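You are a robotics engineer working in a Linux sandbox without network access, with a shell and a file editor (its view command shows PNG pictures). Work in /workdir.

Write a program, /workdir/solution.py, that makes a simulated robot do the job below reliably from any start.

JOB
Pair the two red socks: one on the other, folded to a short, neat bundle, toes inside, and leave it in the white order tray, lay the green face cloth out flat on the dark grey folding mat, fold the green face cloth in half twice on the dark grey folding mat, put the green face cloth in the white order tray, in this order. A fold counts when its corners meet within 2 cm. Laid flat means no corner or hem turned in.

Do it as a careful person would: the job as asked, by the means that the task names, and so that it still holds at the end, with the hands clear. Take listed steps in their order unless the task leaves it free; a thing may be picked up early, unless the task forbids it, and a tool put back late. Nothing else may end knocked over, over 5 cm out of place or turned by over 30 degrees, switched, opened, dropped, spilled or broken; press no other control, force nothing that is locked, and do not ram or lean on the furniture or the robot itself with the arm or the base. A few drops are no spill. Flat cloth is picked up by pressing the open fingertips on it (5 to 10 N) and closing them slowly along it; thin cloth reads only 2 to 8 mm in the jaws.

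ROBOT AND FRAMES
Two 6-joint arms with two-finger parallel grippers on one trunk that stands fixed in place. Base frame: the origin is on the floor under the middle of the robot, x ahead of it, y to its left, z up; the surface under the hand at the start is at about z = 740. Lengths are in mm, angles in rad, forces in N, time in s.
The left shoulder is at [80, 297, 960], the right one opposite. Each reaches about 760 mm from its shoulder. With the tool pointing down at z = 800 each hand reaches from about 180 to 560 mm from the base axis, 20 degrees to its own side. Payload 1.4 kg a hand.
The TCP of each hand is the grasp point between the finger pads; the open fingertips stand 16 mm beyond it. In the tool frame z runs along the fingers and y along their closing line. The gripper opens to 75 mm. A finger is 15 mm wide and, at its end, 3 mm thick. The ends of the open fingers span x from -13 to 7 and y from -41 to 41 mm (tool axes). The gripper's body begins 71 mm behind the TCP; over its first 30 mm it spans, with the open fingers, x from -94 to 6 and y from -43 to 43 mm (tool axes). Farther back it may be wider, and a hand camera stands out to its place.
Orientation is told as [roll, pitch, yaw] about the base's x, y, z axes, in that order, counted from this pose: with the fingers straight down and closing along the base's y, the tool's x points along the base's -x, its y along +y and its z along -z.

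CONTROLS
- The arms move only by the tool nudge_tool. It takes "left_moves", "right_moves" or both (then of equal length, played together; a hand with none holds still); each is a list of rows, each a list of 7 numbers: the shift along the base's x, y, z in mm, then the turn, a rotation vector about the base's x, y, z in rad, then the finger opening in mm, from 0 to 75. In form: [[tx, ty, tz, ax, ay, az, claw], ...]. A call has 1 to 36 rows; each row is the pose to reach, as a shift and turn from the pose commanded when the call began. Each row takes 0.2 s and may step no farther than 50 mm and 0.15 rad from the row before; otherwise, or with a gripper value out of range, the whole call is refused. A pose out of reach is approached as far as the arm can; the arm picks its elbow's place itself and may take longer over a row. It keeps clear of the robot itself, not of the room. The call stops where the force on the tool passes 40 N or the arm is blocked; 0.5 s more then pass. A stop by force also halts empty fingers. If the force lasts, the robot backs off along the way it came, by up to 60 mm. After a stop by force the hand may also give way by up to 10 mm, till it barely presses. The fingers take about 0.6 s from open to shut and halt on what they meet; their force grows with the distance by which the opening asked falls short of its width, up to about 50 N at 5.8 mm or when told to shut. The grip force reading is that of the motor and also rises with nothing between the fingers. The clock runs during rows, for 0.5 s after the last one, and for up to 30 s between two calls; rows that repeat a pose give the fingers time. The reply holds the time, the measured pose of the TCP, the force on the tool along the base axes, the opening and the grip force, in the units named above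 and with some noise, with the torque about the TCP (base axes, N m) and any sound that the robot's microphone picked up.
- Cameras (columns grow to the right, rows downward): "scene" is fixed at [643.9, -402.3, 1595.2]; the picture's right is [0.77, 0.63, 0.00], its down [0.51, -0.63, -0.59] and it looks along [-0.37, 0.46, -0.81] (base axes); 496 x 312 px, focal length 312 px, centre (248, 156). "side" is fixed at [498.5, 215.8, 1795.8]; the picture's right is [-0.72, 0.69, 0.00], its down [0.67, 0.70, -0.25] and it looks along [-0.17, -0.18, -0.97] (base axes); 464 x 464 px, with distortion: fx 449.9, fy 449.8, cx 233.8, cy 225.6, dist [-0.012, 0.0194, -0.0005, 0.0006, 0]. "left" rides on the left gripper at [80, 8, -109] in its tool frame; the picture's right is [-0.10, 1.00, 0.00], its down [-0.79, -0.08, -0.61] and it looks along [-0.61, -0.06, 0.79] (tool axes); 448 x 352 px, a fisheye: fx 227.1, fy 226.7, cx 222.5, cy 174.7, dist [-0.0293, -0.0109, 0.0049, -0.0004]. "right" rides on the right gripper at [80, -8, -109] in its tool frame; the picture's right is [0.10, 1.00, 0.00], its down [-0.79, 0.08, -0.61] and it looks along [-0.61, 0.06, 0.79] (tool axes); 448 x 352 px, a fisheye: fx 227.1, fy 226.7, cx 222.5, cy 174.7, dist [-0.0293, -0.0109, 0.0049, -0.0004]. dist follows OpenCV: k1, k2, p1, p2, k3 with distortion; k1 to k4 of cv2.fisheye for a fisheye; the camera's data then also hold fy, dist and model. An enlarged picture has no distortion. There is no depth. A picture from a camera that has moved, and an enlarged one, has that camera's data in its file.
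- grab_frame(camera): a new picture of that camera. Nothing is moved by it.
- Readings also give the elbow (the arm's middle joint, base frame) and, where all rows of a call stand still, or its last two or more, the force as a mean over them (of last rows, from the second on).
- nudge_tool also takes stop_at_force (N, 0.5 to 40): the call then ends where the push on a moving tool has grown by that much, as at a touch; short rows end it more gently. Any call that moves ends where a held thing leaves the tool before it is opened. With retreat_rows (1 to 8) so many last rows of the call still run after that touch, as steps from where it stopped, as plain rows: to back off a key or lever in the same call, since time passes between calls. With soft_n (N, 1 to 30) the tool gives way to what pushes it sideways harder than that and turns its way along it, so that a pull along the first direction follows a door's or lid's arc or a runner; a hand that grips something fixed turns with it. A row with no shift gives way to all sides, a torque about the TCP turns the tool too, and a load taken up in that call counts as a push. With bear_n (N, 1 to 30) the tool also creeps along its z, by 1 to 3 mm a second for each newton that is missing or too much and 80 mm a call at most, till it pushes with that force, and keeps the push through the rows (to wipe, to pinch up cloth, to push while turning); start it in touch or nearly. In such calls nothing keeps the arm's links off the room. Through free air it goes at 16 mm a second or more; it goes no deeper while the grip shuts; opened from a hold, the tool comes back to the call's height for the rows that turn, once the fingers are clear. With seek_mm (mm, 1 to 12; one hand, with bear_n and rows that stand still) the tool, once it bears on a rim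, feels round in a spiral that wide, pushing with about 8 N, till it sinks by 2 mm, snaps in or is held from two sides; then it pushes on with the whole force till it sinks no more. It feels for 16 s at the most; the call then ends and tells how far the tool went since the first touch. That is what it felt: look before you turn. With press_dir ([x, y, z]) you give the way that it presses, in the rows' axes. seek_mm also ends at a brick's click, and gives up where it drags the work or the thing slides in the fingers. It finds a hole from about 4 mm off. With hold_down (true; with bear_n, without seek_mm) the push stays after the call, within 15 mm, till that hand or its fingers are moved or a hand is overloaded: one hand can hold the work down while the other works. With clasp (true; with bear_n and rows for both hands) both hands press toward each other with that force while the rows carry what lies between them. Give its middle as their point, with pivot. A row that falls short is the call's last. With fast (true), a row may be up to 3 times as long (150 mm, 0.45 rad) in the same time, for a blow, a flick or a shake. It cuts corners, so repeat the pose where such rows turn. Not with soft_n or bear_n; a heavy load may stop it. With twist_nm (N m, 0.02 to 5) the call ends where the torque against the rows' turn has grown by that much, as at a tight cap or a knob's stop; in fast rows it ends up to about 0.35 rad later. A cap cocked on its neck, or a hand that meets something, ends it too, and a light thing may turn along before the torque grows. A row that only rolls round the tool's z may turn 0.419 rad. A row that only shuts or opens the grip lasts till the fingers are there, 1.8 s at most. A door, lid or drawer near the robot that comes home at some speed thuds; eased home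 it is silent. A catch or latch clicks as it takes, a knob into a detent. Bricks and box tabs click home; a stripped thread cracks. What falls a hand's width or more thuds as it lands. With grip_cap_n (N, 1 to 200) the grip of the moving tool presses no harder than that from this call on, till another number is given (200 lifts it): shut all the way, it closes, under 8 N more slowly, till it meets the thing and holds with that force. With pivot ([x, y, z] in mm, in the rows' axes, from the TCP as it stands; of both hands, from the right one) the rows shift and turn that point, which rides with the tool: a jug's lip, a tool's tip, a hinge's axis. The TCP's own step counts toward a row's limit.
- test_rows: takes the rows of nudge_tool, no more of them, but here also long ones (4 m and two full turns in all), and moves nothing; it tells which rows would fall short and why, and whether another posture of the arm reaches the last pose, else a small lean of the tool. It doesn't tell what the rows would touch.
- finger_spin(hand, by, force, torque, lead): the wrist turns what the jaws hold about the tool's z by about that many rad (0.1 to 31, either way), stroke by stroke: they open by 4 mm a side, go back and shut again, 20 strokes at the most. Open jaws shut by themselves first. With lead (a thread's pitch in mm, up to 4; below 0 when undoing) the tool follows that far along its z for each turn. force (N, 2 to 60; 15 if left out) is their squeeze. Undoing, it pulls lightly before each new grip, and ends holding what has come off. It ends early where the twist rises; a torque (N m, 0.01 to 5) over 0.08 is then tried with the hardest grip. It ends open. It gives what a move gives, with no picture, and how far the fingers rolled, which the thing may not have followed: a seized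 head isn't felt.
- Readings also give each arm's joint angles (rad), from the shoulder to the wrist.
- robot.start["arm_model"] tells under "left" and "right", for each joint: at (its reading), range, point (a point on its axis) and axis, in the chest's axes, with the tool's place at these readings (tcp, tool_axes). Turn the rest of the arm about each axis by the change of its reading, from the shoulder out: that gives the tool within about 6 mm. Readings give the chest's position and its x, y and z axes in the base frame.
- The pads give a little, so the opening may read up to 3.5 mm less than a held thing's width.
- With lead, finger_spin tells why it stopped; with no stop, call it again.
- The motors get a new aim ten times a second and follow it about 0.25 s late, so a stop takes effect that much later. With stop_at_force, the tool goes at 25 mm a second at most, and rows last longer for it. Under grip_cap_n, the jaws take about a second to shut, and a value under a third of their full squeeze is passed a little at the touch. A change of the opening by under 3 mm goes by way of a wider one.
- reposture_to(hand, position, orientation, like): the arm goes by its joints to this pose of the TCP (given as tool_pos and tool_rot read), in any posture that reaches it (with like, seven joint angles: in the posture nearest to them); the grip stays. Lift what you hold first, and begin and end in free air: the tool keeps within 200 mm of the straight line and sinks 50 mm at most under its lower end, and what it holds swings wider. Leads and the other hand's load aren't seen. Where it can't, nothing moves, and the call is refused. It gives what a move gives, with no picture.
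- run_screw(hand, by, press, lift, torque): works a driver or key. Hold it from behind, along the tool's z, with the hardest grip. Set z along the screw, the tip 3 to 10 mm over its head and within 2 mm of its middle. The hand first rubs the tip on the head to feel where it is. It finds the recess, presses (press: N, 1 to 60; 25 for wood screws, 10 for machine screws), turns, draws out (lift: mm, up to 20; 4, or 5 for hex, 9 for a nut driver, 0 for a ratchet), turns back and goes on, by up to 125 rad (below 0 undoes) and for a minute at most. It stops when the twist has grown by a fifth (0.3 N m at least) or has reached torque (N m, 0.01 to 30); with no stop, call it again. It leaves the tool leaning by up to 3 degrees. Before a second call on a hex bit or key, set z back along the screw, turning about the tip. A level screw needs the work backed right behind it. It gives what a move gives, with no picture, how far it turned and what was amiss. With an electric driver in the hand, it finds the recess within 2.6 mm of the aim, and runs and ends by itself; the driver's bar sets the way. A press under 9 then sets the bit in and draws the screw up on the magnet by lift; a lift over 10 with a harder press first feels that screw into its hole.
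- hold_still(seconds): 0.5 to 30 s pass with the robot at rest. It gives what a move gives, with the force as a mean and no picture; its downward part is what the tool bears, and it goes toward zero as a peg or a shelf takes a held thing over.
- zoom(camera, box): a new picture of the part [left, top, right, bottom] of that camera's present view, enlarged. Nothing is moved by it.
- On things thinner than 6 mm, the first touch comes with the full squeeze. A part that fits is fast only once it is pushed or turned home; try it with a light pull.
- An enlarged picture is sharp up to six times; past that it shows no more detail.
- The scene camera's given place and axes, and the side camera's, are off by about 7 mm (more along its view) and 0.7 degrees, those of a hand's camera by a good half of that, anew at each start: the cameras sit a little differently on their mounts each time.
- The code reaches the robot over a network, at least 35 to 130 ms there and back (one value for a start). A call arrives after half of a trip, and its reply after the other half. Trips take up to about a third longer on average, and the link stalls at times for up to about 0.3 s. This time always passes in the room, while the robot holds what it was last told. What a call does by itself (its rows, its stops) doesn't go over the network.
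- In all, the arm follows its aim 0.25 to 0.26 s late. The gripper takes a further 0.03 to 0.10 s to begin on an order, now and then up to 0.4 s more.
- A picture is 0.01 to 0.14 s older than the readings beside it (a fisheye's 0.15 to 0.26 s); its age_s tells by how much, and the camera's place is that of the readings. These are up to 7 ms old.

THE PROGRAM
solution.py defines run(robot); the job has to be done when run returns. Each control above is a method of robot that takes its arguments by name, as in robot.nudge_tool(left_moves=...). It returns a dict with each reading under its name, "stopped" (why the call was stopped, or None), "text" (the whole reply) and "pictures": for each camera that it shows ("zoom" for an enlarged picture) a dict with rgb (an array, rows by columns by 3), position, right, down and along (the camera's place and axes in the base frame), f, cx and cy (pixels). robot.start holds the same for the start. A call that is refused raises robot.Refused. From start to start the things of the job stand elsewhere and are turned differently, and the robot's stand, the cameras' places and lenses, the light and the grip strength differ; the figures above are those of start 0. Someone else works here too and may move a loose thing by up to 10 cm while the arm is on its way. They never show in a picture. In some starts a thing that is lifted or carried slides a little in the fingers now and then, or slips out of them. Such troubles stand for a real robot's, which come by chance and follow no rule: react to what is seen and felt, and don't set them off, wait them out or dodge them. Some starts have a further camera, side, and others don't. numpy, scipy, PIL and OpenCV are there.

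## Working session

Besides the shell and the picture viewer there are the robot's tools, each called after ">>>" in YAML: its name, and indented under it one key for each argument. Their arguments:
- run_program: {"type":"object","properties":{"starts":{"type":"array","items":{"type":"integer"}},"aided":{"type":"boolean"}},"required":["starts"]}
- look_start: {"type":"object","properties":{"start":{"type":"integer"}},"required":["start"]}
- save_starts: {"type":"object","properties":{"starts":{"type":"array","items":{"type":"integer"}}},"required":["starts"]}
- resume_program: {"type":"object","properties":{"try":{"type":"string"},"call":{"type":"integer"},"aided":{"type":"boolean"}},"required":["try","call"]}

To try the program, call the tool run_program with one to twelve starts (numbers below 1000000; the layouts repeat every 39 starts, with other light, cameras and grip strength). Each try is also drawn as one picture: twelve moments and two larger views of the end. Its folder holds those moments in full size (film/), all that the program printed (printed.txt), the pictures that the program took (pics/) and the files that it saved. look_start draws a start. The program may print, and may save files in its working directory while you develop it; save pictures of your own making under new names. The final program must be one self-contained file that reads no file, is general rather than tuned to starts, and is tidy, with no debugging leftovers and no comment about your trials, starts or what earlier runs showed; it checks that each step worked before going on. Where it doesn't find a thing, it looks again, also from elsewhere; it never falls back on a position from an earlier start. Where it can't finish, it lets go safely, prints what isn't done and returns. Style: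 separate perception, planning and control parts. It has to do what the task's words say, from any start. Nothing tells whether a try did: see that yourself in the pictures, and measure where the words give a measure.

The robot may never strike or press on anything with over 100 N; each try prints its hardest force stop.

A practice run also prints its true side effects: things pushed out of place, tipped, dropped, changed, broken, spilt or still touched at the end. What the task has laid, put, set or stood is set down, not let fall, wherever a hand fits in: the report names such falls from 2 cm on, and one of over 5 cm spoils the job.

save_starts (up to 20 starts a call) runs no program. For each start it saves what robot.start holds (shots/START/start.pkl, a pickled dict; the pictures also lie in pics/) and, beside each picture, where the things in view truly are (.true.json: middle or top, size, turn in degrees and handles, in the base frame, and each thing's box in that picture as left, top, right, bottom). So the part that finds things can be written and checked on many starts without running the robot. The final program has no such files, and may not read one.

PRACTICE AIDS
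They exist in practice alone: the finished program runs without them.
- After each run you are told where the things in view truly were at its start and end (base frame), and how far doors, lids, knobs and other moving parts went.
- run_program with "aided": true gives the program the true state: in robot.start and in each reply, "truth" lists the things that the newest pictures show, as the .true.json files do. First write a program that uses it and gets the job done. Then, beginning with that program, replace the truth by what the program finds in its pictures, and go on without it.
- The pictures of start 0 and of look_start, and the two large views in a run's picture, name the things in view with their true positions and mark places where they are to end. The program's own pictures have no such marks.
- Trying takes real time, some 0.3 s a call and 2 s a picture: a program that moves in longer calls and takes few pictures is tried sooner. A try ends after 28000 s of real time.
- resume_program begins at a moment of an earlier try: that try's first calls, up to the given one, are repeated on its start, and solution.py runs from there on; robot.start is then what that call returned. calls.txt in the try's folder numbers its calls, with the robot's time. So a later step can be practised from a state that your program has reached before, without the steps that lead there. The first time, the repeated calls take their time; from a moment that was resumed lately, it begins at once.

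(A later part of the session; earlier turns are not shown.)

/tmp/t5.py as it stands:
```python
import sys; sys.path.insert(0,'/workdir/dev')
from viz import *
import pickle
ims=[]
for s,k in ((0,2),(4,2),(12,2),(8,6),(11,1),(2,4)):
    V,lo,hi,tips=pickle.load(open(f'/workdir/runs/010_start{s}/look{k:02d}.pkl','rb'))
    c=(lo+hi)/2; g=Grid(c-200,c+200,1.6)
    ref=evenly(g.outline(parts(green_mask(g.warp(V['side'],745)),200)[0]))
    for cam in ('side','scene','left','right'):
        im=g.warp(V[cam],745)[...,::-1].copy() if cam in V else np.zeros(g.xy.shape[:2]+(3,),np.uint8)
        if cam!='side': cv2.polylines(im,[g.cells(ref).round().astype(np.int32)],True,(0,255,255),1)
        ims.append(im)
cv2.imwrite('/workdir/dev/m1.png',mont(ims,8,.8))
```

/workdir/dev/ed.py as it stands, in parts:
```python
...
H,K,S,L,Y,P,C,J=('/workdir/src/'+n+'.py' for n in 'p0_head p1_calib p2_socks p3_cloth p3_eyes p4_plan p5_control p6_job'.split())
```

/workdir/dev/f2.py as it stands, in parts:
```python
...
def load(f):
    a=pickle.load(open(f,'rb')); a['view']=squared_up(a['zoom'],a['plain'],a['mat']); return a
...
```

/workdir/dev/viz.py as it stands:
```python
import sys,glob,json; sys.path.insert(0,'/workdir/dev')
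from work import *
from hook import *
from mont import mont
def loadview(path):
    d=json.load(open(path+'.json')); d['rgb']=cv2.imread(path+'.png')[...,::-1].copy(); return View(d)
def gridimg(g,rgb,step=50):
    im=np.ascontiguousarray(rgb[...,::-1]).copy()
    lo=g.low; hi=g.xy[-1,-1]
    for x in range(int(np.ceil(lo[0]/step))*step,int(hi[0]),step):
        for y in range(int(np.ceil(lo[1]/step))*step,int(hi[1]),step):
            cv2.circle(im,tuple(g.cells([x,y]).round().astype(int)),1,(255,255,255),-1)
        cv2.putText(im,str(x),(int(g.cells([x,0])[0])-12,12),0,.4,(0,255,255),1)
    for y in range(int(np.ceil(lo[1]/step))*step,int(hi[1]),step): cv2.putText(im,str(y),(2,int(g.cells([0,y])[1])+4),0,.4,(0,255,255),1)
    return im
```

View /workdir/dev/m1.png

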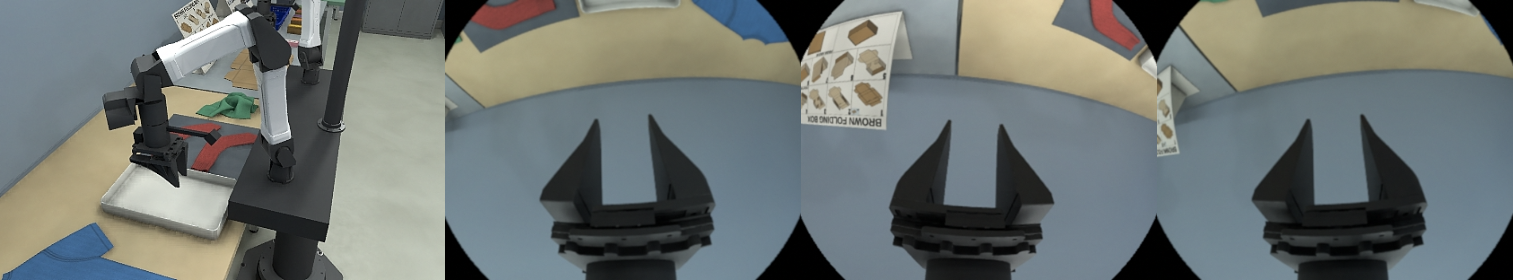

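```bash
cd /workdir; cat dev/t8.py; cat dev/build.sh; cat dev/sol_job.py; cat dev/trace_job.py; ls; ls runs 2>/dev/null | tail -30
```

```text
"""colour statistics of the mat and the bench, and whether mat and tray are found, in every saved start"""
import sys; sys.path.insert(0,'/workdir/dev')
from t5 import *
import os
np.set_printoptions(precision=2)
def truth(n):
    T=[]
    for f in glob.glob(f'/workdir/shots/{n}/**/*.true.json',recursive=True):
        t=json.load(open(f)); T+=t if isinstance(t,list) else t['things']
    t=[t for t in T if t['name']=='white order tray' and 'top' in t][0]; tray=Rect(*t['top'][:2],wrap(np.radians(t['yaw']-90),np.pi),340,210)
    t=[t for t in T if 'mat' in t['name']][0]; c=t.get('top') or t.get('middle'); return Rect(*c[:2],0,390,330),tray
if __name__=='__main__':
  rows=[]
  for n in (map(int,sys.argv[1].split(',')) if sys.argv[1]!='all' else sorted(map(int,os.listdir('/workdir/shots')))):
    st=pickle.load(open(f'/workdir/shots/{n}/start.pkl','rb')); mat,tray=truth(n)
    for cam in('scene','side'):
        if cam not in st['pictures']: continue
        v=View(st['pictures'][cam]); top=BENCH.warp(v,MAT_Z); r,y,b=colours(top,1.); m=mat.margin(BENCH.xy)
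        i=(m>15)&~grown(red_mask(top)|green_mask(top),9)&(b>25); o=(m<-15)&(m>-50)&(tray.margin(BENCH.xy)<-25)&(y>np.median(y[i])+.15)&~grown(green_mask(top),9)
        row=[np.median(c[k]) for k in(i,o) for c in(r,y,b)]; f=find_mat(v); ok=f is not None and length(f.centre-mat.centre)<35
        rows.append(row)
        if not ok and cam=='scene' or sys.argv[1]!='all': print(n,cam,np.array(row),f and np.array(f))
  rows=np.array(rows); rel=np.c_[rows,rows[:,0]-rows[:,3],rows[:,1]-rows[:,4],rows[:,2]/rows[:,5]]; print(np.percentile(rel,[0,5,50,95,100],axis=0))
#!/bin/bash
cd /workdir; cat src/p*.py > dev/work.py
import sys; sys.path.insert(0,'/workdir/dev')
from trace_job import *
def run(robot):
    n=Spy(robot).number
    T=Trace(robot,side=n%2==0); T.prepare()
    if T.step(T.job.sock_step,8):
        m=T.job.mat; T.job.eyes.mat()
        if m is not T.job.mat: T.story.append('MATMOVED')
        T.step(T.job.cloth_step,12)
    T.end()
"""runs the real Job with logging and pictures"""
import os,pickle,time,traceback
import work as W
from work import *
from hook import Spy,saveimg
def D(P): return f'{P.cost:.1f}'+('' if P.first is None else ''.join(f' {h[0]}{P.first[h].p[:2]}y{np.degrees(P.first[h].yaw):.0f}l{np.degrees(P.first[h].lean):.0f}>{P.last[h].p[:2]}y{np.degrees(P.last[h].yaw):.0f}' for h in P.first))
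class Trace:
    def __init__(s,robot,side=True,cached=True,resume=False):
        spy=s.spy=Spy(robot)
        if resume: spy.start=pickle.load(open(f'/workdir/shots/{spy.number if os.path.exists(f"/workdir/shots/{spy.number}") else spy.number%39}/start.pkl','rb'))
        job=s.job=Job(spy); b=s.b=spy.body=job.body; s.k=0; s.cached=cached; s.story=[]; s.last=None; s.views=[]
        if not side: b.fixed=['scene']
        if resume:
            b.use(pickle.load(open(f'/workdir/dev/cal_{spy.number}.pkl','rb'))[0]); b.wait(0.5)
            for a in b.arms.values(): a.command=a.read; a.gap=a.opening if a.opening>20 else 0
        find=job.eyes.find
        def traced_find(colour,name,z):
            if time.time()-spy.t0>s.limit: raise Unfinished('time')
            S=find(colour,name,z); s.flush(); s.k+=1; t=''
            if colour is red_mask:
                for x in S:
                    r=Rect.around(x.outline); t+=f'[a{x.area/1000:.1f} {r.long:.0f}x{r.wide:.0f}'
                    try: t+=f' s{read_sock(x).size:.0f}]'
                    except Exception as e: t+=' ERR]'
            else:
                q=four_corners(S[0].outline); t=' '.join(f'{v:.0f}' for v in length(q-np.roll(q,-1,0)))+f' t{cKDTree(S[0].outline).query(q)[0].max():.0f} d{(S[0].shade()<-.08).sum()} m{job.mat.margin(q).min():.0f} y{np.degrees(wrap(heading(q[1]-q[0]),np.pi/2)):.0f}'
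            spy.log(f'== LOOK {s.k} call {spy.n}',t,'at',S[0].centre,'tray',job.space.tray.centre)
            g=S[0].grid; lo,hi=g.low,g.xy[-1,-1]
            v=b.close_up('side',box_points(lo,hi,15)) if 'side' in b.plain else b.close_up('scene',box_points(lo,hi,15))
            g2=Grid(lo,hi,max(hi-lo)/400); s.last=[g2,np.ascontiguousarray(g2.warp(v,z)[...,::-1]),t,'end']
            if colour is green_mask or True: pickle.dump([(x.grid.low,x.top,np.packbits(x.mask),x.z) for x in S],open(f'look{s.k:02d}.pkl','wb'))
            return S
        job.eyes.find=traced_find
        fa=job.eyes.from_above
        def traced_fa(sight):
            cu=b.close_up; pic=b.picture; got={}
            b.close_up=lambda *a:got.setdefault('zoom',cu(*a)); b.picture=lambda *a:got.setdefault('plain',pic(*a))
            try: x=fa(sight)
            finally: del b.close_up,b.picture
            if sight.colour is green_mask:
                q=four_corners(x.outline); t=' '.join(f'{v:.0f}' for v in length(q-np.roll(q,-1,0)))+f' t{cKDTree(x.outline).query(q)[0].max():.0f} d{(x.shade()<-.08).sum()}'
            else:
                r=Rect.around(x.outline); t=f'a{x.area/1000:.1f} {r.long:.0f}x{r.wide:.0f}'
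            spy.log('== ABOVE',t,'at',x.centre,'off',x.centre-sight.centre)
            pickle.dump(dict(zoom=got['zoom'],plain=got['plain'],mat=job.mat,tray=job.space.tray,folds=job.folds,sock_folds=job.sock_folds,cuffward=job.cuffward,z=x.z,top=x.top,low=x.grid.low,mask=np.packbits(x.mask),story=list(s.story)),open(f'above{s.k:02d}.pkl','wb'))
            g=x.grid; k=400/max(x.top.shape); g2=Grid(g.low,g.xy[-1,-1],1/k); im=cv2.resize(np.ascontiguousarray(x.top[...,::-1]),None,fx=k,fy=k,interpolation=cv2.INTER_CUBIC)
            s.last=[g2,im,t,'end']
            if sight.colour is green_mask and job.spine is not None and x.area<0.4*278**2 and s.inspects: s.inspect(x)
            return x
        job.eyes.from_above=traced_fa
        le=job.handling._leave_edges; park=b.park
        def traced_le(plan,targets,*a):
            def p2(hands=HANDS):
                if s.releases:
                    for h in hands: b.raw_picture(h)
                    spy.log('released',spy.n)
                park(hands)
            b.park=p2
            try: le(plan,targets,*a)
            finally: del b.park
        job.handling._leave_edges=traced_le; s.releases=False
        for name in('fold','drag','spread','stack','stow','lay_out'): s.wrap(name)
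        drift0=W.drift
        def traced_drift(view,sight,point,*a,**k):
            r=drift0(view,sight,point,*a,**k); spy.log('drift',r[0],f'{r[1]:.3f}'); return r
        W.drift=traced_drift
        ts=job.eyes.tray_shift
        def traced_ts():
            d=ts(); spy.log('tray_shift',d)
            if s.snaps:
                p=b.arms['left'].tip.p; v=b.close_up('scene',np.array([p+[x,y,z] for x in(-90,90) for y in(-90,90) for z in(-140,10)])); saveimg(f's{s.k:02d}x_hang',v.rgb)
            return d
        job.eyes.tray_shift=traced_ts; s.snaps=True; s.limit=4500
        ci=b.close_in
        def traced_ci(targets,*a,**k):
            before={h:b.arms[h].tip.p-t for h,t in targets.items()}; ci(targets,*a,**k)
            spy.log('close_in',*[f'{h[0]} {before[h]} > {b.arms[h].tip.p-t}' for h,t in targets.items()])
        b.close_in=traced_ci
        let=b.let_go
        def traced_let():
            import sys; e=sys.exc_info()[1]; spy.log('SETBACK',e); s.story.append('!'+str(e)[:14].replace('the fabric is ','')+str(e)[14:24]); let()
        b.let_go=traced_let
    inspects=True
    def inspect(s,x):
        job,b=s.job,s.b; tray=job.space.tray
        if tray.margin(x.centre)<0: return
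        q=four_corners(x.outline); way=tray.axes[1]*np.sign(job.spine[1]); c=q[(q@(way+tray.axes[0])).argmax()]; look=c-35*tray.axes[0]
        R=tool_axes(heading(-way),0.38); lens=at_height(look+120*way,915); tip=lens-R@CAMERA+R@TIP
        with suppress(Setback): b.move({'left':[Way(tip+70*UP,R,75),Way(tip)]},rest=3)
        box=np.array([[*(look+u*tray.axes[0]+v*way),z] for u in(-110,65) for v in(-60,20) for z in(742,760)])
        v=b.close_up('left',box,b.picture('left')); b.park(['left'])
        u,w=np.meshgrid(np.arange(-110,65,1/2.5),np.arange(-60,20,1/2.5)); pts=at_height(look+u[...,None]*tray.axes[0]+w[...,None]*way,750); uv=v.pixels(pts).astype(np.float32)
        im=cv2.remap(v.rgb,uv[...,0],uv[...,1],cv2.INTER_CUBIC); im[-6:,::25]=255; saveimg(f'i{s.k:02d}_tray',im)
    def wrap(s,name):
        f=getattr(s.job.handling,name)
        def g(sight,plan,*a):
            tag=name if name!='fold' else {W.TOE_FOLD.height:'toe',W.CUFF_FOLD.height:'cuff',W.FIRST_FOLD.height:'f1',W.SECOND_FOLD.height:'f2'}.get(plan.style.height,'fold')
            s.spy.log('== DO',tag,D(plan),'edges',*[f'{h[0]}{plan.edges[h].p}>{plan.goals[h].p}' for h in plan.edges]); s.story.append(tag)
            if s.last:
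                gr,im=s.last[:2]; s.last[3]=tag; I=lambda p:tuple(int(v) for v in gr.cells(p).round())
                for h in plan.first: cv2.circle(im,I(plan.first[h].p),4,(0,255,255),-1); cv2.circle(im,I(plan.last[h].p),4,(255,255,0),1)
            if tag in('f1','f2'): s.spy.log('place',s.job.survey[1].centre,s.job.survey[2],'spine',s.job.spine,'tilts',[e.tilt for e in plan.edges.values()])
            return f(sight,plan,*a)
        setattr(s.job.handling,name,g)
    def flush(s):
        if s.last:
            g,im,t,tag=s.last; cv2.putText(im,t,(3,im.shape[0]-6),0,.55,(255,255,255),1); cv2.imwrite(f's{s.k:02d}_{tag}.png',im); s.last=None
    def prepare(s):
        f=f'/workdir/dev/cal_{s.spy.number}.pkl'
        if s.cached and os.path.exists(f): s.b.use(pickle.load(open(f,'rb'))[0]); s.b.park()
        else:
            s.job.prepare(); pickle.dump((s.b.calibration,None),open(f,'wb'))
    def step(s,step,moves):
        try: s.job.keep_at(step,moves,'gave up'); s.story.append('OK'); ok=True
        except Unfinished as e: s.story.append(f'FAIL({e})'); ok=False
        except Exception: s.spy.log(traceback.format_exc()); s.story.append('CRASH'); ok=False
        s.flush(); return ok
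    def end(s):
        s.spy.save(); t=f'{s.spy.clock:.0f}s '+' '.join(s.story); s.spy.log('STORY',t); print(t)
dev
pics
runs
shots
solution.py
src
start0
033_start173
034_start173
035_start195
035_start196
035_start197
035_start199
035_start200
035_start207
035_start215
035_start217
035_start219
035_start224
035_start227
035_start231
036_start234
036_start235
036_start236
036_start241
036_start243
036_start246
036_start249
036_start254
036_start256
036_start258
036_start263
036_start266
038_start266
039_start266
040_start266
041_start266
```

```bash
cd /workdir; cat > dev/t9.py <<'E'
import pickle,os,numpy as np
np.set_printoptions(precision=2,suppress=True,linewidth=200)
for n in sorted(map(int,os.listdir('shots'))):
    st=pickle.load(open(f'shots/{n}/start.pkl','rb')); P=st['pictures']
    print(n,*[f"{c} {np.round(P[c]['position'])} f{P[c]['f']:.0f} {P[c]['rgb'].shape[1]}" for c in('scene','side') if c in P])
E
python3 dev/t9.py; cat dev/hook.py; cat dev/ed.py
```

```text
0 scene [ 644. -402. 1595.] f312 496 side [ 498.  216. 1796.] f450 464
1 scene [ 857.  311. 1620.] f386 496 side [ 409.   47. 2160.] f527 464
2 scene [ 694.  562. 1533.] f389 496 side [ 651. -281. 1739.] f475 464
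3 scene [ 699. -755. 1767.] f429 496 side [ 616.  -88. 1742.] f384 464
4 scene [ 600. -651. 1422.] f332 496 side [ 585.   64. 1786.] f417 464
5 scene [ 793.  780. 1855.] f429 496 side [ 708.  112. 2134.] f545 464
6 scene [ 663.  531. 1628.] f356 496 side [ 718.   43. 2117.] f576 464
7 scene [ 687. -299. 1640.] f301 496 side [ 556.   71. 2136.] f563 464
8 scene [ 531.  751. 1371.] f347 496 side [ 470.   46. 1814.] f447 464
9 scene [ 622.  755. 1452.] f342 496 side [ 541.   64. 1803.] f428 464
10 scene [ 711. -548. 1574.] f290 496 side [ 682.  322. 2084.] f559 464
11 scene [ 739. -357. 1631.] f316 496 side [ 687.  -45. 2139.] f547 464
12 scene [ 857. 1008. 1679.] f429 496 side [ 575.  361. 1773.] f466 464
13 scene [ 734. -374. 1616.] f286 496 side [ 752.   42. 2107.] f576 464
14 scene [ 726. -598. 1361.] f396 496 side [ 363.  207. 2170.] f550 464
15 scene [ 598. 1096. 1608.] f429 496 side [ 647.   10. 1774.] f389 464
16 scene [ 563.  739. 1367.] f365 496 side [ 675.  187. 1746.] f364 464
17 scene [ 787.  567. 1549.] f392 496 side [ 655.  232. 2131.] f561 464
18 scene [ 820. -346. 1642.] f289 496 side [ 527.  248. 1784.] f473 464
19 scene [ 571. -686. 1448.] f303 496 side [ 672.  290. 1746.] f398 464
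20 scene [ 613.  559. 1480.] f378 496 side [ 472. -252. 2139.] f627 464
21 scene [ 710. -624. 1498.] f296 496 side [ 597. -352. 2089.] f573 464
22 scene [ 619.  583. 1649.] f312 496 side [ 391.  274. 2147.] f544 464
23 scene [ 731. -670. 1372.] f311 496 side [ 597. -158. 1772.] f403 464
24 scene [ 595.  595. 1508.] f372 496 side [ 758.  115. 2082.] f530 464
25 scene [ 787.  477. 1642.] f384 496 side [ 757. -124. 2098.] f602 464
26 scene [ 671.  713. 1464.] f365 496 side [ 748.  -66. 2102.] f585 464
27 scene [ 533. -647. 1926.] f402 496 side [ 639.  314. 1738.] f398 464
28 scene [ 766. -408. 1634.] f300 496 side [ 561.  151. 1799.] f398 464
29 scene [ 443.  505. 1607.] f296 496 side [ 688. -357. 2109.] f534 464
30 scene [ 738. -544. 1534.] f301 496 side [ 402. -251. 2144.] f574 464
31 scene [ 617. -600. 1445.] f312 496 side [ 645.   15. 1783.] f392 464
32 scene [ 712.  520. 1550.] f408 496 side [ 257.  151. 1793.] f461 464
33 scene [ 454.  684. 1550.] f316 496 side [ 718.  344. 2070.] f560 464
34 scene [ 697. -620. 1375.] f378 496 side [ 491.  -84. 2144.] f627 464
35 scene [ 651.  631. 1481.] f376 496 side [ 654.  -42. 1778.] f384 464
36 scene [ 789. -544. 1600.] f274 496 side [ 726.   56. 1762.] f347 464
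37 scene [ 700.  574. 1541.] f375 496 side [ 679. -210. 2130.] f578 464
38 scene [ 627. -459. 1564.] f400 496 side [ 542.  293. 1773.] f416 464
173 scene [ 840. 1039. 2157.] f429 496 side [ 405.  -78. 1808.] f374 464
241 scene [ -39. 1097. 1521.] f429 496 side [ 706. -175. 2070.] f600 464
254 scene [ 689.  477. 1519.] f387 496 side [ 605. -220. 1749.] f462 464
266 scene [ 724. -258. 1629.] f343 496 side [  13.  255. 2097.] f627 464
"""development harness: logs every call, keeps the truth"""
import sys,os,pickle,time,json
import numpy as np, cv2
np.set_printoptions(precision=1,suppress=True,linewidth=200)
class Spy:
    def __init__(s,robot):
        s.r=robot; s.start=robot.start; s.Refused=robot.Refused; s.n=0; s.truth=robot.start.get('truth'); s.f=open('log.txt','w'); s.rec=[]; s.t0=time.time(); s.clock=0; s.body=None; s.quiet=False
        s.number=int(os.getcwd().split('start')[-1].split('_')[0])
    def log(s,*a): print(*a,file=s.f,flush=True)
    def __getattr__(s,name):
        def call(**kw):
            r=getattr(s.r,name)(**kw); s.n+=1
            if r.get('truth'): s.truth=r['truth']
            s.clock=r.get('clock',s.clock)
            if name in('nudge_tool','hold_still'):
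                s.rec.append((s.n,name,kw,{k:v for k,v in r.items() if k not in('pictures','truth','text')}))
                t=f"#{s.n} [{s.clock:.0f}|{time.time()-s.t0:.0f}] {name[:5]} {({k:v for k,v in kw.items() if 'moves' not in k and k!='press_dir'}) or ''}"
                for h in('left','right'):
                    if h+'_moves' in kw:
                        p=r[h+'_tool_pos']
                        if s.body:
                            s.body.arms[h].update(r); p=s.body.arms[h].tip.p
                        t+=f" {h[0].upper()}{len(kw[h+'_moves'])} {np.array(p)} Fz={r[h+'_contact_force'][2]} g={r[h+'_finger_gap']}/{r[h+'_gripper_force']:.0f}"
                if r['stopped']: t+=' STOP '+r['stopped'][:90]
                for k in r:
                    if 'reach' in k or 'sound' in k or 'clear' in k: t+=f' !{k[:24]}: {str(r[k])[-90:]}'
                s.log(t)
            return r
        return call
    def things(s,name): return [t for t in (s.truth or []) if t['name']==name]
    def save(s): pickle.dump(s.rec,open('rec.pkl','wb'))
def saveimg(name,rgb): cv2.imwrite(name+'.png',np.ascontiguousarray(rgb[...,::-1]))
def begin(robot,fresh=False):
    import work as W
    spy=Spy(robot); b=W.Body(spy); spy.body=b
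    f=f'/workdir/dev/cal_{spy.number}.pkl'
    if fresh or not os.path.exists(f):
        shots=W.calibrate(b); pickle.dump((b.calibration,shots),open(f,'wb'))
    else: b.use(pickle.load(open(f,'rb'))[0])
    return spy,b
def resume(robot):
    import work as W
    spy=Spy(robot); st=pickle.load(open(f'/workdir/shots/{spy.number}/start.pkl','rb'))
    spy.start=st; b=W.Body(spy); spy.body=b; b.use(pickle.load(open(f'/workdir/dev/cal_{spy.number}.pkl','rb'))[0])
    b.wait(0.5)
    for a in b.arms.values(): a.command=a.read; a.gap=a.opening if a.opening>20 else 0
    return spy,b
def snap(b,name,centre,rad=150,h=60,cams=('scene','side')):
    import work as W
    c=np.array(centre[:2],float); ims=[]
    for cam in cams:
        if cam in W.HANDS: ims.append(b.raw_picture(cam).rgb)
        elif cam in b.plain: ims.append(b.close_up(cam,W.box_points(c-rad,c+rad,h)).rgb)
    b.robot.k=getattr(b.robot,'__dict__').get('k',0)+1
    for cam,im in zip(cams,ims): saveimg(f's{b.robot.k:02d}_{name}_{cam}',im)
def sub(f,a,b,n=1):
    s=open(f).read(); assert s.count(a)>=1,(f,a); open(f,'w').write(s.replace(a,b) if n==0 else s.replace(a,b,n))
def between(f,a,b,new):
    s=open(f).read(); i=s.index(a); j=s.index(b,i) if b else len(s); open(f,'w').write(s[:i]+new+s[j:])
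H,K,S,L,Y,P,C,J=('/workdir/src/'+n+'.py' for n in 'p0_head p1_calib p2_socks p3_cloth p3_eyes p4_plan p5_control p6_job'.split())
```

>>> save_starts:
  starts: [1000,1001,1002,1003,1004,1005,1006,1007,1008,1009,1010,1011,1012,1013,1014,1015,1016,1017,1018,1019]

```text
shots/1000: start.pkl, pics/000_scene.true.json, pics/000_right.true.json, pics/000_left.true.json, pics/000_side.true.json
shots/1001: start.pkl, pics/000_scene.true.json, pics/000_right.true.json, pics/000_left.true.json, pics/000_side.true.json
shots/1002: start.pkl, pics/000_scene.true.json, pics/000_right.true.json, pics/000_left.true.json, pics/000_side.true.json
shots/1003: start.pkl, pics/000_scene.true.json, pics/000_right.true.json, pics/000_left.true.json, pics/000_side.true.json
shots/1004: start.pkl, pics/000_scene.true.json, pics/000_right.true.json, pics/000_left.true.json, pics/000_side.true.json
shots/1005: start.pkl, pics/000_scene.true.json, pics/000_right.true.json, pics/000_left.true.json, pics/000_side.true.json
shots/1006: start.pkl, pics/000_scene.true.json, pics/000_right.true.json, pics/000_left.true.json, pics/000_side.true.json
shots/1007: start.pkl, pics/000_scene.true.json, pics/000_right.true.json, pics/000_left.true.json, pics/000_side.true.json
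shots/1008: start.pkl, pics/000_scene.true.json, pics/000_right.true.json, pics/000_left.true.json, pics/000_side.true.json
shots/1009: start.pkl, pics/000_scene.true.json, pics/000_right.true.json, pics/000_left.true.json, pics/000_side.true.json
shots/1010: start.pkl, pics/000_scene.true.json, pics/000_right.true.json, pics/000_left.true.json, pics/000_side.true.json
shots/1011: start.pkl, pics/000_scene.true.json, pics/000_right.true.json, pics/000_left.true.json, pics/000_side.true.json
shots/1012: start.pkl, pics/000_scene.true.json, pics/000_right.true.json, pics/000_left.true.json, pics/000_side.true.json
shots/1013: start.pkl, pics/000_scene.true.json, pics/000_right.true.json, pics/000_left.true.json, pics/000_side.true.json
shots/1014: start.pkl, pics/000_scene.true.json, pics/000_right.true.json, pics/000_left.true.json, pics/000_side.true.json
shots/1015: start.pkl, pics/000_scene.true.json, pics/000_right.true.json, pics/000_left.true.json, pics/000_side.true.json
shots/1016: start.pkl, pics/000_scene.true.json, pics/000_right.true.json, pics/000_left.true.json, pics/000_side.true.json
shots/1017: start.pkl, pics/000_scene.true.json, pics/000_right.true.json, pics/000_left.true.json, pics/000_side.true.json
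shots/1018: start.pkl, pics/000_scene.true.json, pics/000_right.true.json, pics/000_left.true.json, pics/000_side.true.json
shots/1019: start.pkl, pics/000_scene.true.json, pics/000_right.true.json, pics/000_left.true.json, pics/000_side.true.json
```

>>> save_starts:
  starts: [1020,1021,1022,1023,1024,1025,1026,1027,1028,1029,1030,1031,1032,1033,1034,1035,1036,1037,1038,1039]

```text
shots/1020: start.pkl, pics/000_scene.true.json, pics/000_right.true.json, pics/000_left.true.json, pics/000_side.true.json
shots/1021: start.pkl, pics/000_scene.true.json, pics/000_right.true.json, pics/000_left.true.json, pics/000_side.true.json
shots/1022: start.pkl, pics/000_scene.true.json, pics/000_right.true.json, pics/000_left.true.json, pics/000_side.true.json
shots/1023: start.pkl, pics/000_scene.true.json, pics/000_right.true.json, pics/000_left.true.json, pics/000_side.true.json
shots/1024: start.pkl, pics/000_scene.true.json, pics/000_right.true.json, pics/000_left.true.json, pics/000_side.true.json
shots/1025: start.pkl, pics/000_scene.true.json, pics/000_right.true.json, pics/000_left.true.json, pics/000_side.true.json
shots/1026: start.pkl, pics/000_scene.true.json, pics/000_right.true.json, pics/000_left.true.json, pics/000_side.true.json
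shots/1027: start.pkl, pics/000_scene.true.json, pics/000_right.true.json, pics/000_left.true.json, pics/000_side.true.json
shots/1028: start.pkl, pics/000_scene.true.json, pics/000_right.true.json, pics/000_left.true.json, pics/000_side.true.json
shots/1029: start.pkl, pics/000_scene.true.json, pics/000_right.true.json, pics/000_left.true.json, pics/000_side.true.json
shots/1030: start.pkl, pics/000_scene.true.json, pics/000_right.true.json, pics/000_left.true.json, pics/000_side.true.json
shots/1031: start.pkl, pics/000_scene.true.json, pics/000_right.true.json, pics/000_left.true.json, pics/000_side.true.json
shots/1032: start.pkl, pics/000_scene.true.json, pics/000_right.true.json, pics/000_left.true.json, pics/000_side.true.json
shots/1033: start.pkl, pics/000_scene.true.json, pics/000_right.true.json, pics/000_left.true.json, pics/000_side.true.json
shots/1034: start.pkl, pics/000_scene.true.json, pics/000_right.true.json, pics/000_left.true.json, pics/000_side.true.json
shots/1035: start.pkl, pics/000_scene.true.json, pics/000_right.true.json, pics/000_left.true.json, pics/000_side.true.json
shots/1036: start.pkl, pics/000_scene.true.json, pics/000_right.true.json, pics/000_left.true.json, pics/000_side.true.json
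shots/1037: start.pkl, pics/000_scene.true.json, pics/000_right.true.json, pics/000_left.true.json, pics/000_side.true.json
shots/1038: start.pkl, pics/000_scene.true.json, pics/000_right.true.json, pics/000_left.true.json, pics/000_side.true.json
shots/1039: start.pkl, pics/000_scene.true.json, pics/000_right.true.json, pics/000_left.true.json, pics/000_side.true.json
```

```bash
cd /workdir; python3 dev/t9.py | tail -40; cat dev/t5.py | head -30; python3 dev/t8.py all
```

```text
1000 scene [ 773.  470. 1653.] f383 496 side [ 519.   34. 2164.] f573 464
1001 scene [ 816.  536. 1547.] f368 496 side [ 499.   96. 1803.] f377 464
1002 scene [ 442.  754. 1481.] f310 496 side [ 474.   19. 1805.] f401 464
1003 scene [ 509.  778. 1406.] f334 496 side [ 462.  306. 1771.] f431 464
1004 scene [ 840. -601. 1527.] f300 496 side [ 503.  232. 1762.] f465 464
1005 scene [ 575. -710. 1448.] f298 496 side [ 565. -161. 1778.] f427 464
1006 scene [ 582. -481. 1585.] f292 496 side [ 536.  153. 2163.] f569 464
1007 scene [ 679.  535. 1559.] f398 496 side [ 678.  -72. 2086.] f575 464
1008 scene [ 774. -621. 1864.] f405 496 side [ 681.   28. 1745.] f388 464
1009 scene [ 760. -356. 1589.] f299 496 side [ 640.  213. 2116.] f548 464
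1010 scene [ 735. -527. 1578.] f294 496 side [ 619. -117. 2143.] f627 464
1011 scene [ 749. -612. 1568.] f275 496 side [ 506.  190. 1775.] f477 464
1012 scene [ 387. 1050. 1558.] f429 496 side [ 724.  194. 1745.] f366 464
1013 scene [ 574. -577. 1470.] f313 496 side [ 604.  320. 2120.] f592 464
1014 scene [ 685. -878. 1614.] f429 496 side [ 485.  183. 2158.] f596 464
1015 scene [ 363.  552. 1560.] f288 496 side [ 802.  -87. 1743.] f378 464
1016 scene [ 746. -494. 1597.] f299 496 side [ 578.  186. 1773.] f384 464
1017 scene [ 667. -474. 1535.] f304 496 side [ 444.   53. 1797.] f390 464
1018 scene [ 432.  805. 1365.] f321 496 side [ 660.  309. 1732.] f440 464
1019 scene [ 797. -504. 1550.] f300 496 side [ 481.  265. 1780.] f431 464
1020 scene [ 728.  711. 1434.] f387 496 side [ 512.   94. 1801.] f374 464
1021 scene [ 323. 1044. 1681.] f429 496 side [   6.  -64. 1757.] f472 464
1022 scene [ 820. -402. 1641.] f283 496 side [ 525.  172. 1792.] f451 464
1023 scene [ 596.  595. 1617.] f343 496 side [ 593.  -70. 1786.] f405 464
1024 scene [ 804.  411. 1592.] f383 496 side [ 668. -243. 1745.] f459 464
1025 scene [ 390. -575. 1503.] f320 496 side [ 617.  234. 1799.] f436 464
1026 scene [ 721. -407. 1609.] f294 496 side [ 542.  130. 1814.] f390 464
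1027 scene [ 639.  785. 1382.] f367 496 side [ 620.  296. 2117.] f576 464
1028 scene [ 775.  703. 1438.] f393 496 side [ 632.   25. 1776.] f389 464
1029 scene [ 698.  596. 1581.] f340 496 side [ 739. -230. 2075.] f600 464
1030 scene [ 818.  516. 1501.] f394 496 side [ 375.  107. 1807.] f421 464
1031 scene [ 633.  636. 1551.] f346 496 side [ 493. -121. 1802.] f358 464
1032 scene [ 781.  477. 1618.] f388 496 side [ 654.  -85. 1784.] f425 464
1033 scene [ 704.  687. 1460.] f374 496 side [ 800.  -10. 1741.] f385 464
1034 scene [ 589.  667. 1346.] f376 496 side [ 501.  -65. 1793.] f359 464
1035 scene [ 700. -661. 1466.] f308 496 side [ 624. -160. 2115.] f605 464
1036 scene [  821. -1092.  1982.] f429 496 side [ 780.  117. 1746.] f387 464
1037 scene [ 738.  605. 1512.] f396 496 side [ 642. -216. 1745.] f451 464
1038 scene [ 342.  698. 1439.] f319 496 side [ 456.  -70. 1804.] f434 464
1039 scene [ 650. -585. 1449.] f324 496 side [ 676.  173. 1775.] f395 464
import sys; sys.path.insert(0,'/workdir/dev')
from work import *
import work as W
import pickle,time,json,glob
np.set_printoptions(precision=0,suppress=True,linewidth=200)
def setup(n):
    st=pickle.load(open(f'/workdir/shots/{n}/start.pkl','rb'))
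    T=json.load(open(glob.glob(f'/workdir/shots/{n}/**/*side.true.json',recursive=True)[0])); T=T if isinstance(T,list) else T['things']
    t=[t for t in T if t['name']=='white order tray' and 'top' in t][0]; tray=Rect(*t['top'][:2],wrap(np.radians(t['yaw']-90),np.pi),340,210)
    t=[t for t in T if 'mat' in t['name']][0]; c=t.get('top') or t.get('middle'); mat=Rect(*c[:2],0,390,330)
    sp=Space({h:Kinematics(st['arm_model'][h],np.array(st['chest position'])) for h in HANDS}); sp.tray=tray
    for cam in('side','scene'):
        g=Grid(mat.centre-260,mat.centre+260,1.); top=g.warp(View(st['pictures'][cam]),749); S=[Sight(g,top,m,749,red_mask) for m in parts(opened(red_mask(top),3),3000)]
        socks=[read_sock(s) for s in S]
        if len(S)==2 and all(map(is_flat_sock,S,socks)): break
    o=np.argsort([s.heel[0] for s in socks])
    return sp,mat,tray,[S[k] for k in o],[socks[k] for k in o]
if __name__=='__main__':
  for n in map(int,sys.argv[1].split(',')):
    sp,mat,tray,S,socks=setup(n)
    print(n,mat.centre,[(s.toe,s.cuff,round(tray.margin(s.cuff))) for s in socks])
    e=sock_ends(socks[0])[0]; ch=sp.chains['right']
    for yaw in (heading(e.out)+np.pi/2,wrap(heading(e.out)-np.pi/2)):
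      for tilt in (0.1,-0.1,-0.3):
        out=''
        for lean in (-0.5,-0.35,-0.2,0,0.2):
            tool=tool_at(tip_pose(Grip(at_height(e.p-5*e.out,742),wrap(yaw),lean,tilted(e.out,tilt))))
            _,sl,roll=ch.solve(tool); b=ch.balls(tool)
            out+=f' | s{sl:.2f} r{ch.most_roll-abs(roll):.2f} o{sp._off_robot(b):.0f}'
        print('  ',round(np.degrees(wrap(yaw))),tilt,out)
6 scene [ -0.08  -0.11 106.02   0.07   0.22 179.78] None
9 scene [ -0.15  -0.17  82.88   0.01   0.18 143.91] [464.  82.   0. 480. 324.]
27 scene [ -0.14  -0.18  83.27   0.02   0.19 147.  ] [406.  78.   0. 488. 328.]
36 scene [ -0.12  -0.17  98.39   0.04   0.17 169.94] None
241 scene [ -0.08  -0.09  87.37   0.06   0.26 150.67] None
1000 scene [ -0.2   -0.29  77.44  -0.04   0.08 133.69] None
1006 scene [ -0.14  -0.16  83.45   0.02   0.19 152.14] None
1009 scene [ -0.13  -0.19  76.35   0.02   0.17 135.75] [364.42  88.78   0.01 468.19 328.85]
1015 scene [ -0.04  -0.03  82.73   0.11   0.33 144.69] [440. -65.   0. 488. 326.]
1016 scene [ -0.12  -0.16  89.24   0.04   0.18 158.8 ] None
1021 scene [ -0.08  -0.1   77.59   0.07   0.27 137.82] None
1029 scene [ -0.07  -0.13  99.01   0.08   0.21 169.23] [348.  87.   0. 496. 330.]
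1036 scene [ -0.1   -0.13  78.36   0.05   0.24 139.28] [509. 168.   0. 382. 372.]
1039 scene [ -0.1   -0.11  84.66   0.05   0.24 151.2 ] [417.57 113.64  -0.01 459.19 318.02]
[[ -0.24  -0.29  57.78  -0.08   0.07 102.45  -0.16  -0.37   0.52]
 [ -0.17  -0.22  69.32  -0.01   0.13 123.46  -0.16  -0.36   0.55]
 [ -0.11  -0.13  83.03   0.04   0.22 145.54  -0.15  -0.35   0.57]
 [ -0.05  -0.05 102.62   0.1    0.3  174.6   -0.15  -0.34   0.6 ]
 [  0.01   0.01 137.12   0.16   0.36 236.66  -0.11  -0.31   0.63]]
```

```bash
cd /workdir; cat dev/sol_stow.py; cat dev/variants; cat dev/pk.py; python3 dev/pk.py 035 300 6 red; cp dev/m1.png dev/m2.png; python3 dev/pk.py 036 300 6 red
```

```text
import sys; sys.path.insert(0,'/workdir/dev')
from trace_job import *
def variant():
    L=open('/workdir/dev/variants').read().strip().split('\n'); open('/workdir/dev/variants','w').write('\n'.join(L[1:]+L[:1])); return L[0]
def run(robot):
    v=variant(); print(v); v=eval(f'dict({v})'); flip,path,spine=v.pop('flip',0),v.pop('path'),np.array([0,v.pop('spine',-1.)]); style=W.PACKET._replace(**v)
    T=Trace(robot,resume=True); job,b,Hd=T.job,T.b,T.job.handling; tray=job.eyes.tray(); job.folds=2; T.inspects=False
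    sight=job.eyes.find(green_mask,'cloth',MAT_Z+7)[0]; sight=job.eyes.from_above(sight); edge=side_facing(four_corners(sight.outline),spine)
    goal=Edge(np.array([300.,120]),np.array([-1.,0]))
    plan=plan_one_hand(job.space,style,edge,goal,wrap(heading(goal.out)-heading(edge.out)+flip*np.pi),1.); print(D(plan))
    first,last=plan.first['left'],plan.last['left']; n=[0]
    b.move({'right':[Way([400,-90,860],tool_axes(np.pi/2,0.5),75),Way([400,-60,785],tool_axes(np.pi/2,0.95))]},rest=2); wide=b.picture('right')
    def snap():
        n[0]+=1; c=b.close_up('right',np.array([[x,y,z] for x in(290,540) for y in(60,120) for z in(738,905)]),wide)
        u,w=np.meshgrid(np.arange(285,545,.7),np.arange(905,722,-.7)); uv=c.pixels(np.stack([u,0*u+85,w],-1)).astype(np.float32)
        saveimg(f'x{n[0]}',cv2.remap(c.rgb,uv[...,0],uv[...,1],cv2.INTER_CUBIC))
    def R(t): return tip_pose(last._replace(tilt=tilted(goal.out,t))).R
    def at(a,z): return at_height(last.p[:2]-a*goal.out,MAT_Z+z)
    inward=level(sight.centre-first.p[:2]); Hd._take_edges(sight,plan); print('gap',b.arms['left'].opening)
    b.move({'left':[Way(first.p+inward+95*UP),Way(at_height(first.p+1.6*inward,930)),Way(at(path[0][0],190),R(path[0][2]))]},speed=130,rest=1)
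    for a,z,t in path:
        b.move({'left':[Way(at(a,z),R(t))]},speed=100,rest=2); print(b.arms['left'].tip.p-at(a,z),end=''); snap()
    Hd._leave_edges(plan,{'left':last.p}); snap()
    job.eyes.from_above(job.eyes.find(green_mask,'cloth',MAT_Z+7)[0]); T.flush(); T.end()
path=[(120,150,.45),(120,130,.45),(90,100,.45),(55,65,.45),(0,22,.45)]
path=[(145,150,0),(95,128,0),(50,90,.1),(20,55,.3),(0,22,.45)]
flip=1,path=[(145,150,0),(95,128,0),(50,90,.1),(20,55,.3),(0,22,.45)]
path=[(145,150,-.3),(95,128,-.3),(55,90,-.2),(25,55,0),(0,22,.3)]"""pk.py RUN cell: packet before, hanging, after; a row pair per start"""
import sys,glob,cv2,numpy as np,os,re
run=sys.argv[1]; cell=int(sys.argv[2]); per=int(sys.argv[3]) if len(sys.argv)>3 else 2; R=[]; red=len(sys.argv)>4
def cellim(f,s):
    im=cv2.imread(f); k=cell/max(im.shape[:2]); im=cv2.resize(im,None,fx=k,fy=k,interpolation=cv2.INTER_AREA if k<1 else cv2.INTER_CUBIC); c=np.zeros((cell,cell,3),np.uint8); c[:im.shape[0],:im.shape[1]]=im[:cell,:cell]
    cv2.putText(c,f'{s} '+os.path.basename(f)[1:-4],(2,11),0,.4,(0,255,255),1); return c
for d in sorted(glob.glob(f'/workdir/runs/{run}_start*')):
    s=d.split('start')[-1]
    for f in sorted(glob.glob(d+'/s*x_hang.png')):
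        k=int(os.path.basename(f)[1:3]); a=glob.glob(d+f'/s{k:02d}_*.png'); b=glob.glob(d+f'/s{k+1:02d}_*.png')
        if not a or not b: continue
        im=cv2.imread(a[0]).astype(int)
        if ((im[...,1]-im[...,2]>18).mean()<0.1)!=red: continue
        R.append(np.hstack([cellim(x,s) for x in (a[0],f,b[0])]))
while len(R)%per: R.append(R[0]*0)
cv2.imwrite('/workdir/dev/m1.png',np.vstack([np.hstack(R[i:i+per]) for i in range(0,len(R),per)]))
```

```bash
cd /workdir; python3 dev/pk.py 035 170 3 red; cp dev/m1.png dev/m2.png; python3 dev/pk.py 036 170 3 red; python3 -c "
import cv2,numpy as np
a,b=cv2.imread('dev/m2.png'),cv2.imread('dev/m1.png'); cv2.imwrite('dev/m1.png',np.vstack([a,b])); print(a.shape,b.shape)"; for d in runs/035* runs/036*; do echo -n "$(basename $d) "; grep -h "ABOVE a" $d/log.txt | awk '{printf "%s %s | ",$3,$4}'; echo; done
```

```text
(680, 1530, 3) (680, 1530, 3)
035_start195 a21.9 286x123 | a15.5 207x96 | a8.4 112x92 | a8.4 112x92 | 
035_start196 a20.8 294x119 | a13.9 202x92 | a8.3 113x89 | a7.5 111x85 | 
035_start197 a21.4 293x123 | a14.7 205x95 | a8.9 117x94 | a8.3 116x88 | 
035_start199 a20.2 293x115 | a13.6 197x91 | a8.2 118x85 | a9.7 115x106 | 
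035_start200 a21.2 295x121 | a14.8 205x95 | a8.3 110x91 | a8.1 110x89 | 
035_start207 a21.0 296x120 | a14.0 211x91 | a8.2 114x89 | a8.9 114x96 | 
035_start215 a21.5 291x120 | a14.8 215x94 | a8.6 119x90 | a7.9 117x92 | 
035_start217 a20.6 292x120 | a14.0 206x91 | a8.0 112x87 | a8.0 109x87 | 
035_start219 a22.2 292x125 | a16.0 205x102 | a9.2 111x101 | a8.9 111x100 | 
035_start224 a20.9 293x118 | a15.4 220x97 | a9.8 126x97 | a10.1 128x100 | 
035_start227 a20.9 297x120 | a14.9 210x98 | a8.5 115x90 | a8.7 110x96 | 
035_start231 a21.4 287x123 | a14.3 196x92 | a8.2 113x92 | a8.2 121x92 | 
036_start234 a22.3 290x123 | a15.7 209x95 | a8.4 106x92 | a8.8 106x96 | 
036_start235 a21.0 290x122 | a14.9 203x97 | a8.3 109x93 | a8.1 111x93 | 
036_start236 a21.3 298x122 | a13.8 197x95 | a8.3 117x90 | a8.0 122x87 | 
036_start241 
036_start243 a21.1 291x120 | a14.4 208x91 | a8.3 115x88 | a8.8 116x92 | 
036_start246 a21.3 295x121 | a14.4 207x94 | a8.4 119x87 | a8.7 116x89 | 
036_start249 a20.7 293x118 | a14.7 214x97 | a8.6 118x88 | a8.5 117x90 | 
036_start254 a21.5 295x119 | a15.0 215x94 | a13.8 180x113 | a12.7 136x131 | a12.7 135x131 | a12.7 135x131 | a12.7 136x131 | 
036_start256 a20.5 291x121 | a13.7 206x89 | a7.8 113x86 | a7.8 110x87 | 
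036_start258 a22.4 296x125 | a16.0 210x101 | a9.0 109x99 | a8.8 109x102 | 
036_start263 a21.6 292x121 | a15.5 217x94 | a9.1 120x95 | a8.8 124x94 | 
036_start266 a20.2 290x118 | a14.8 214x98 | a8.9 117x95 | a9.3 113x97 | 
```

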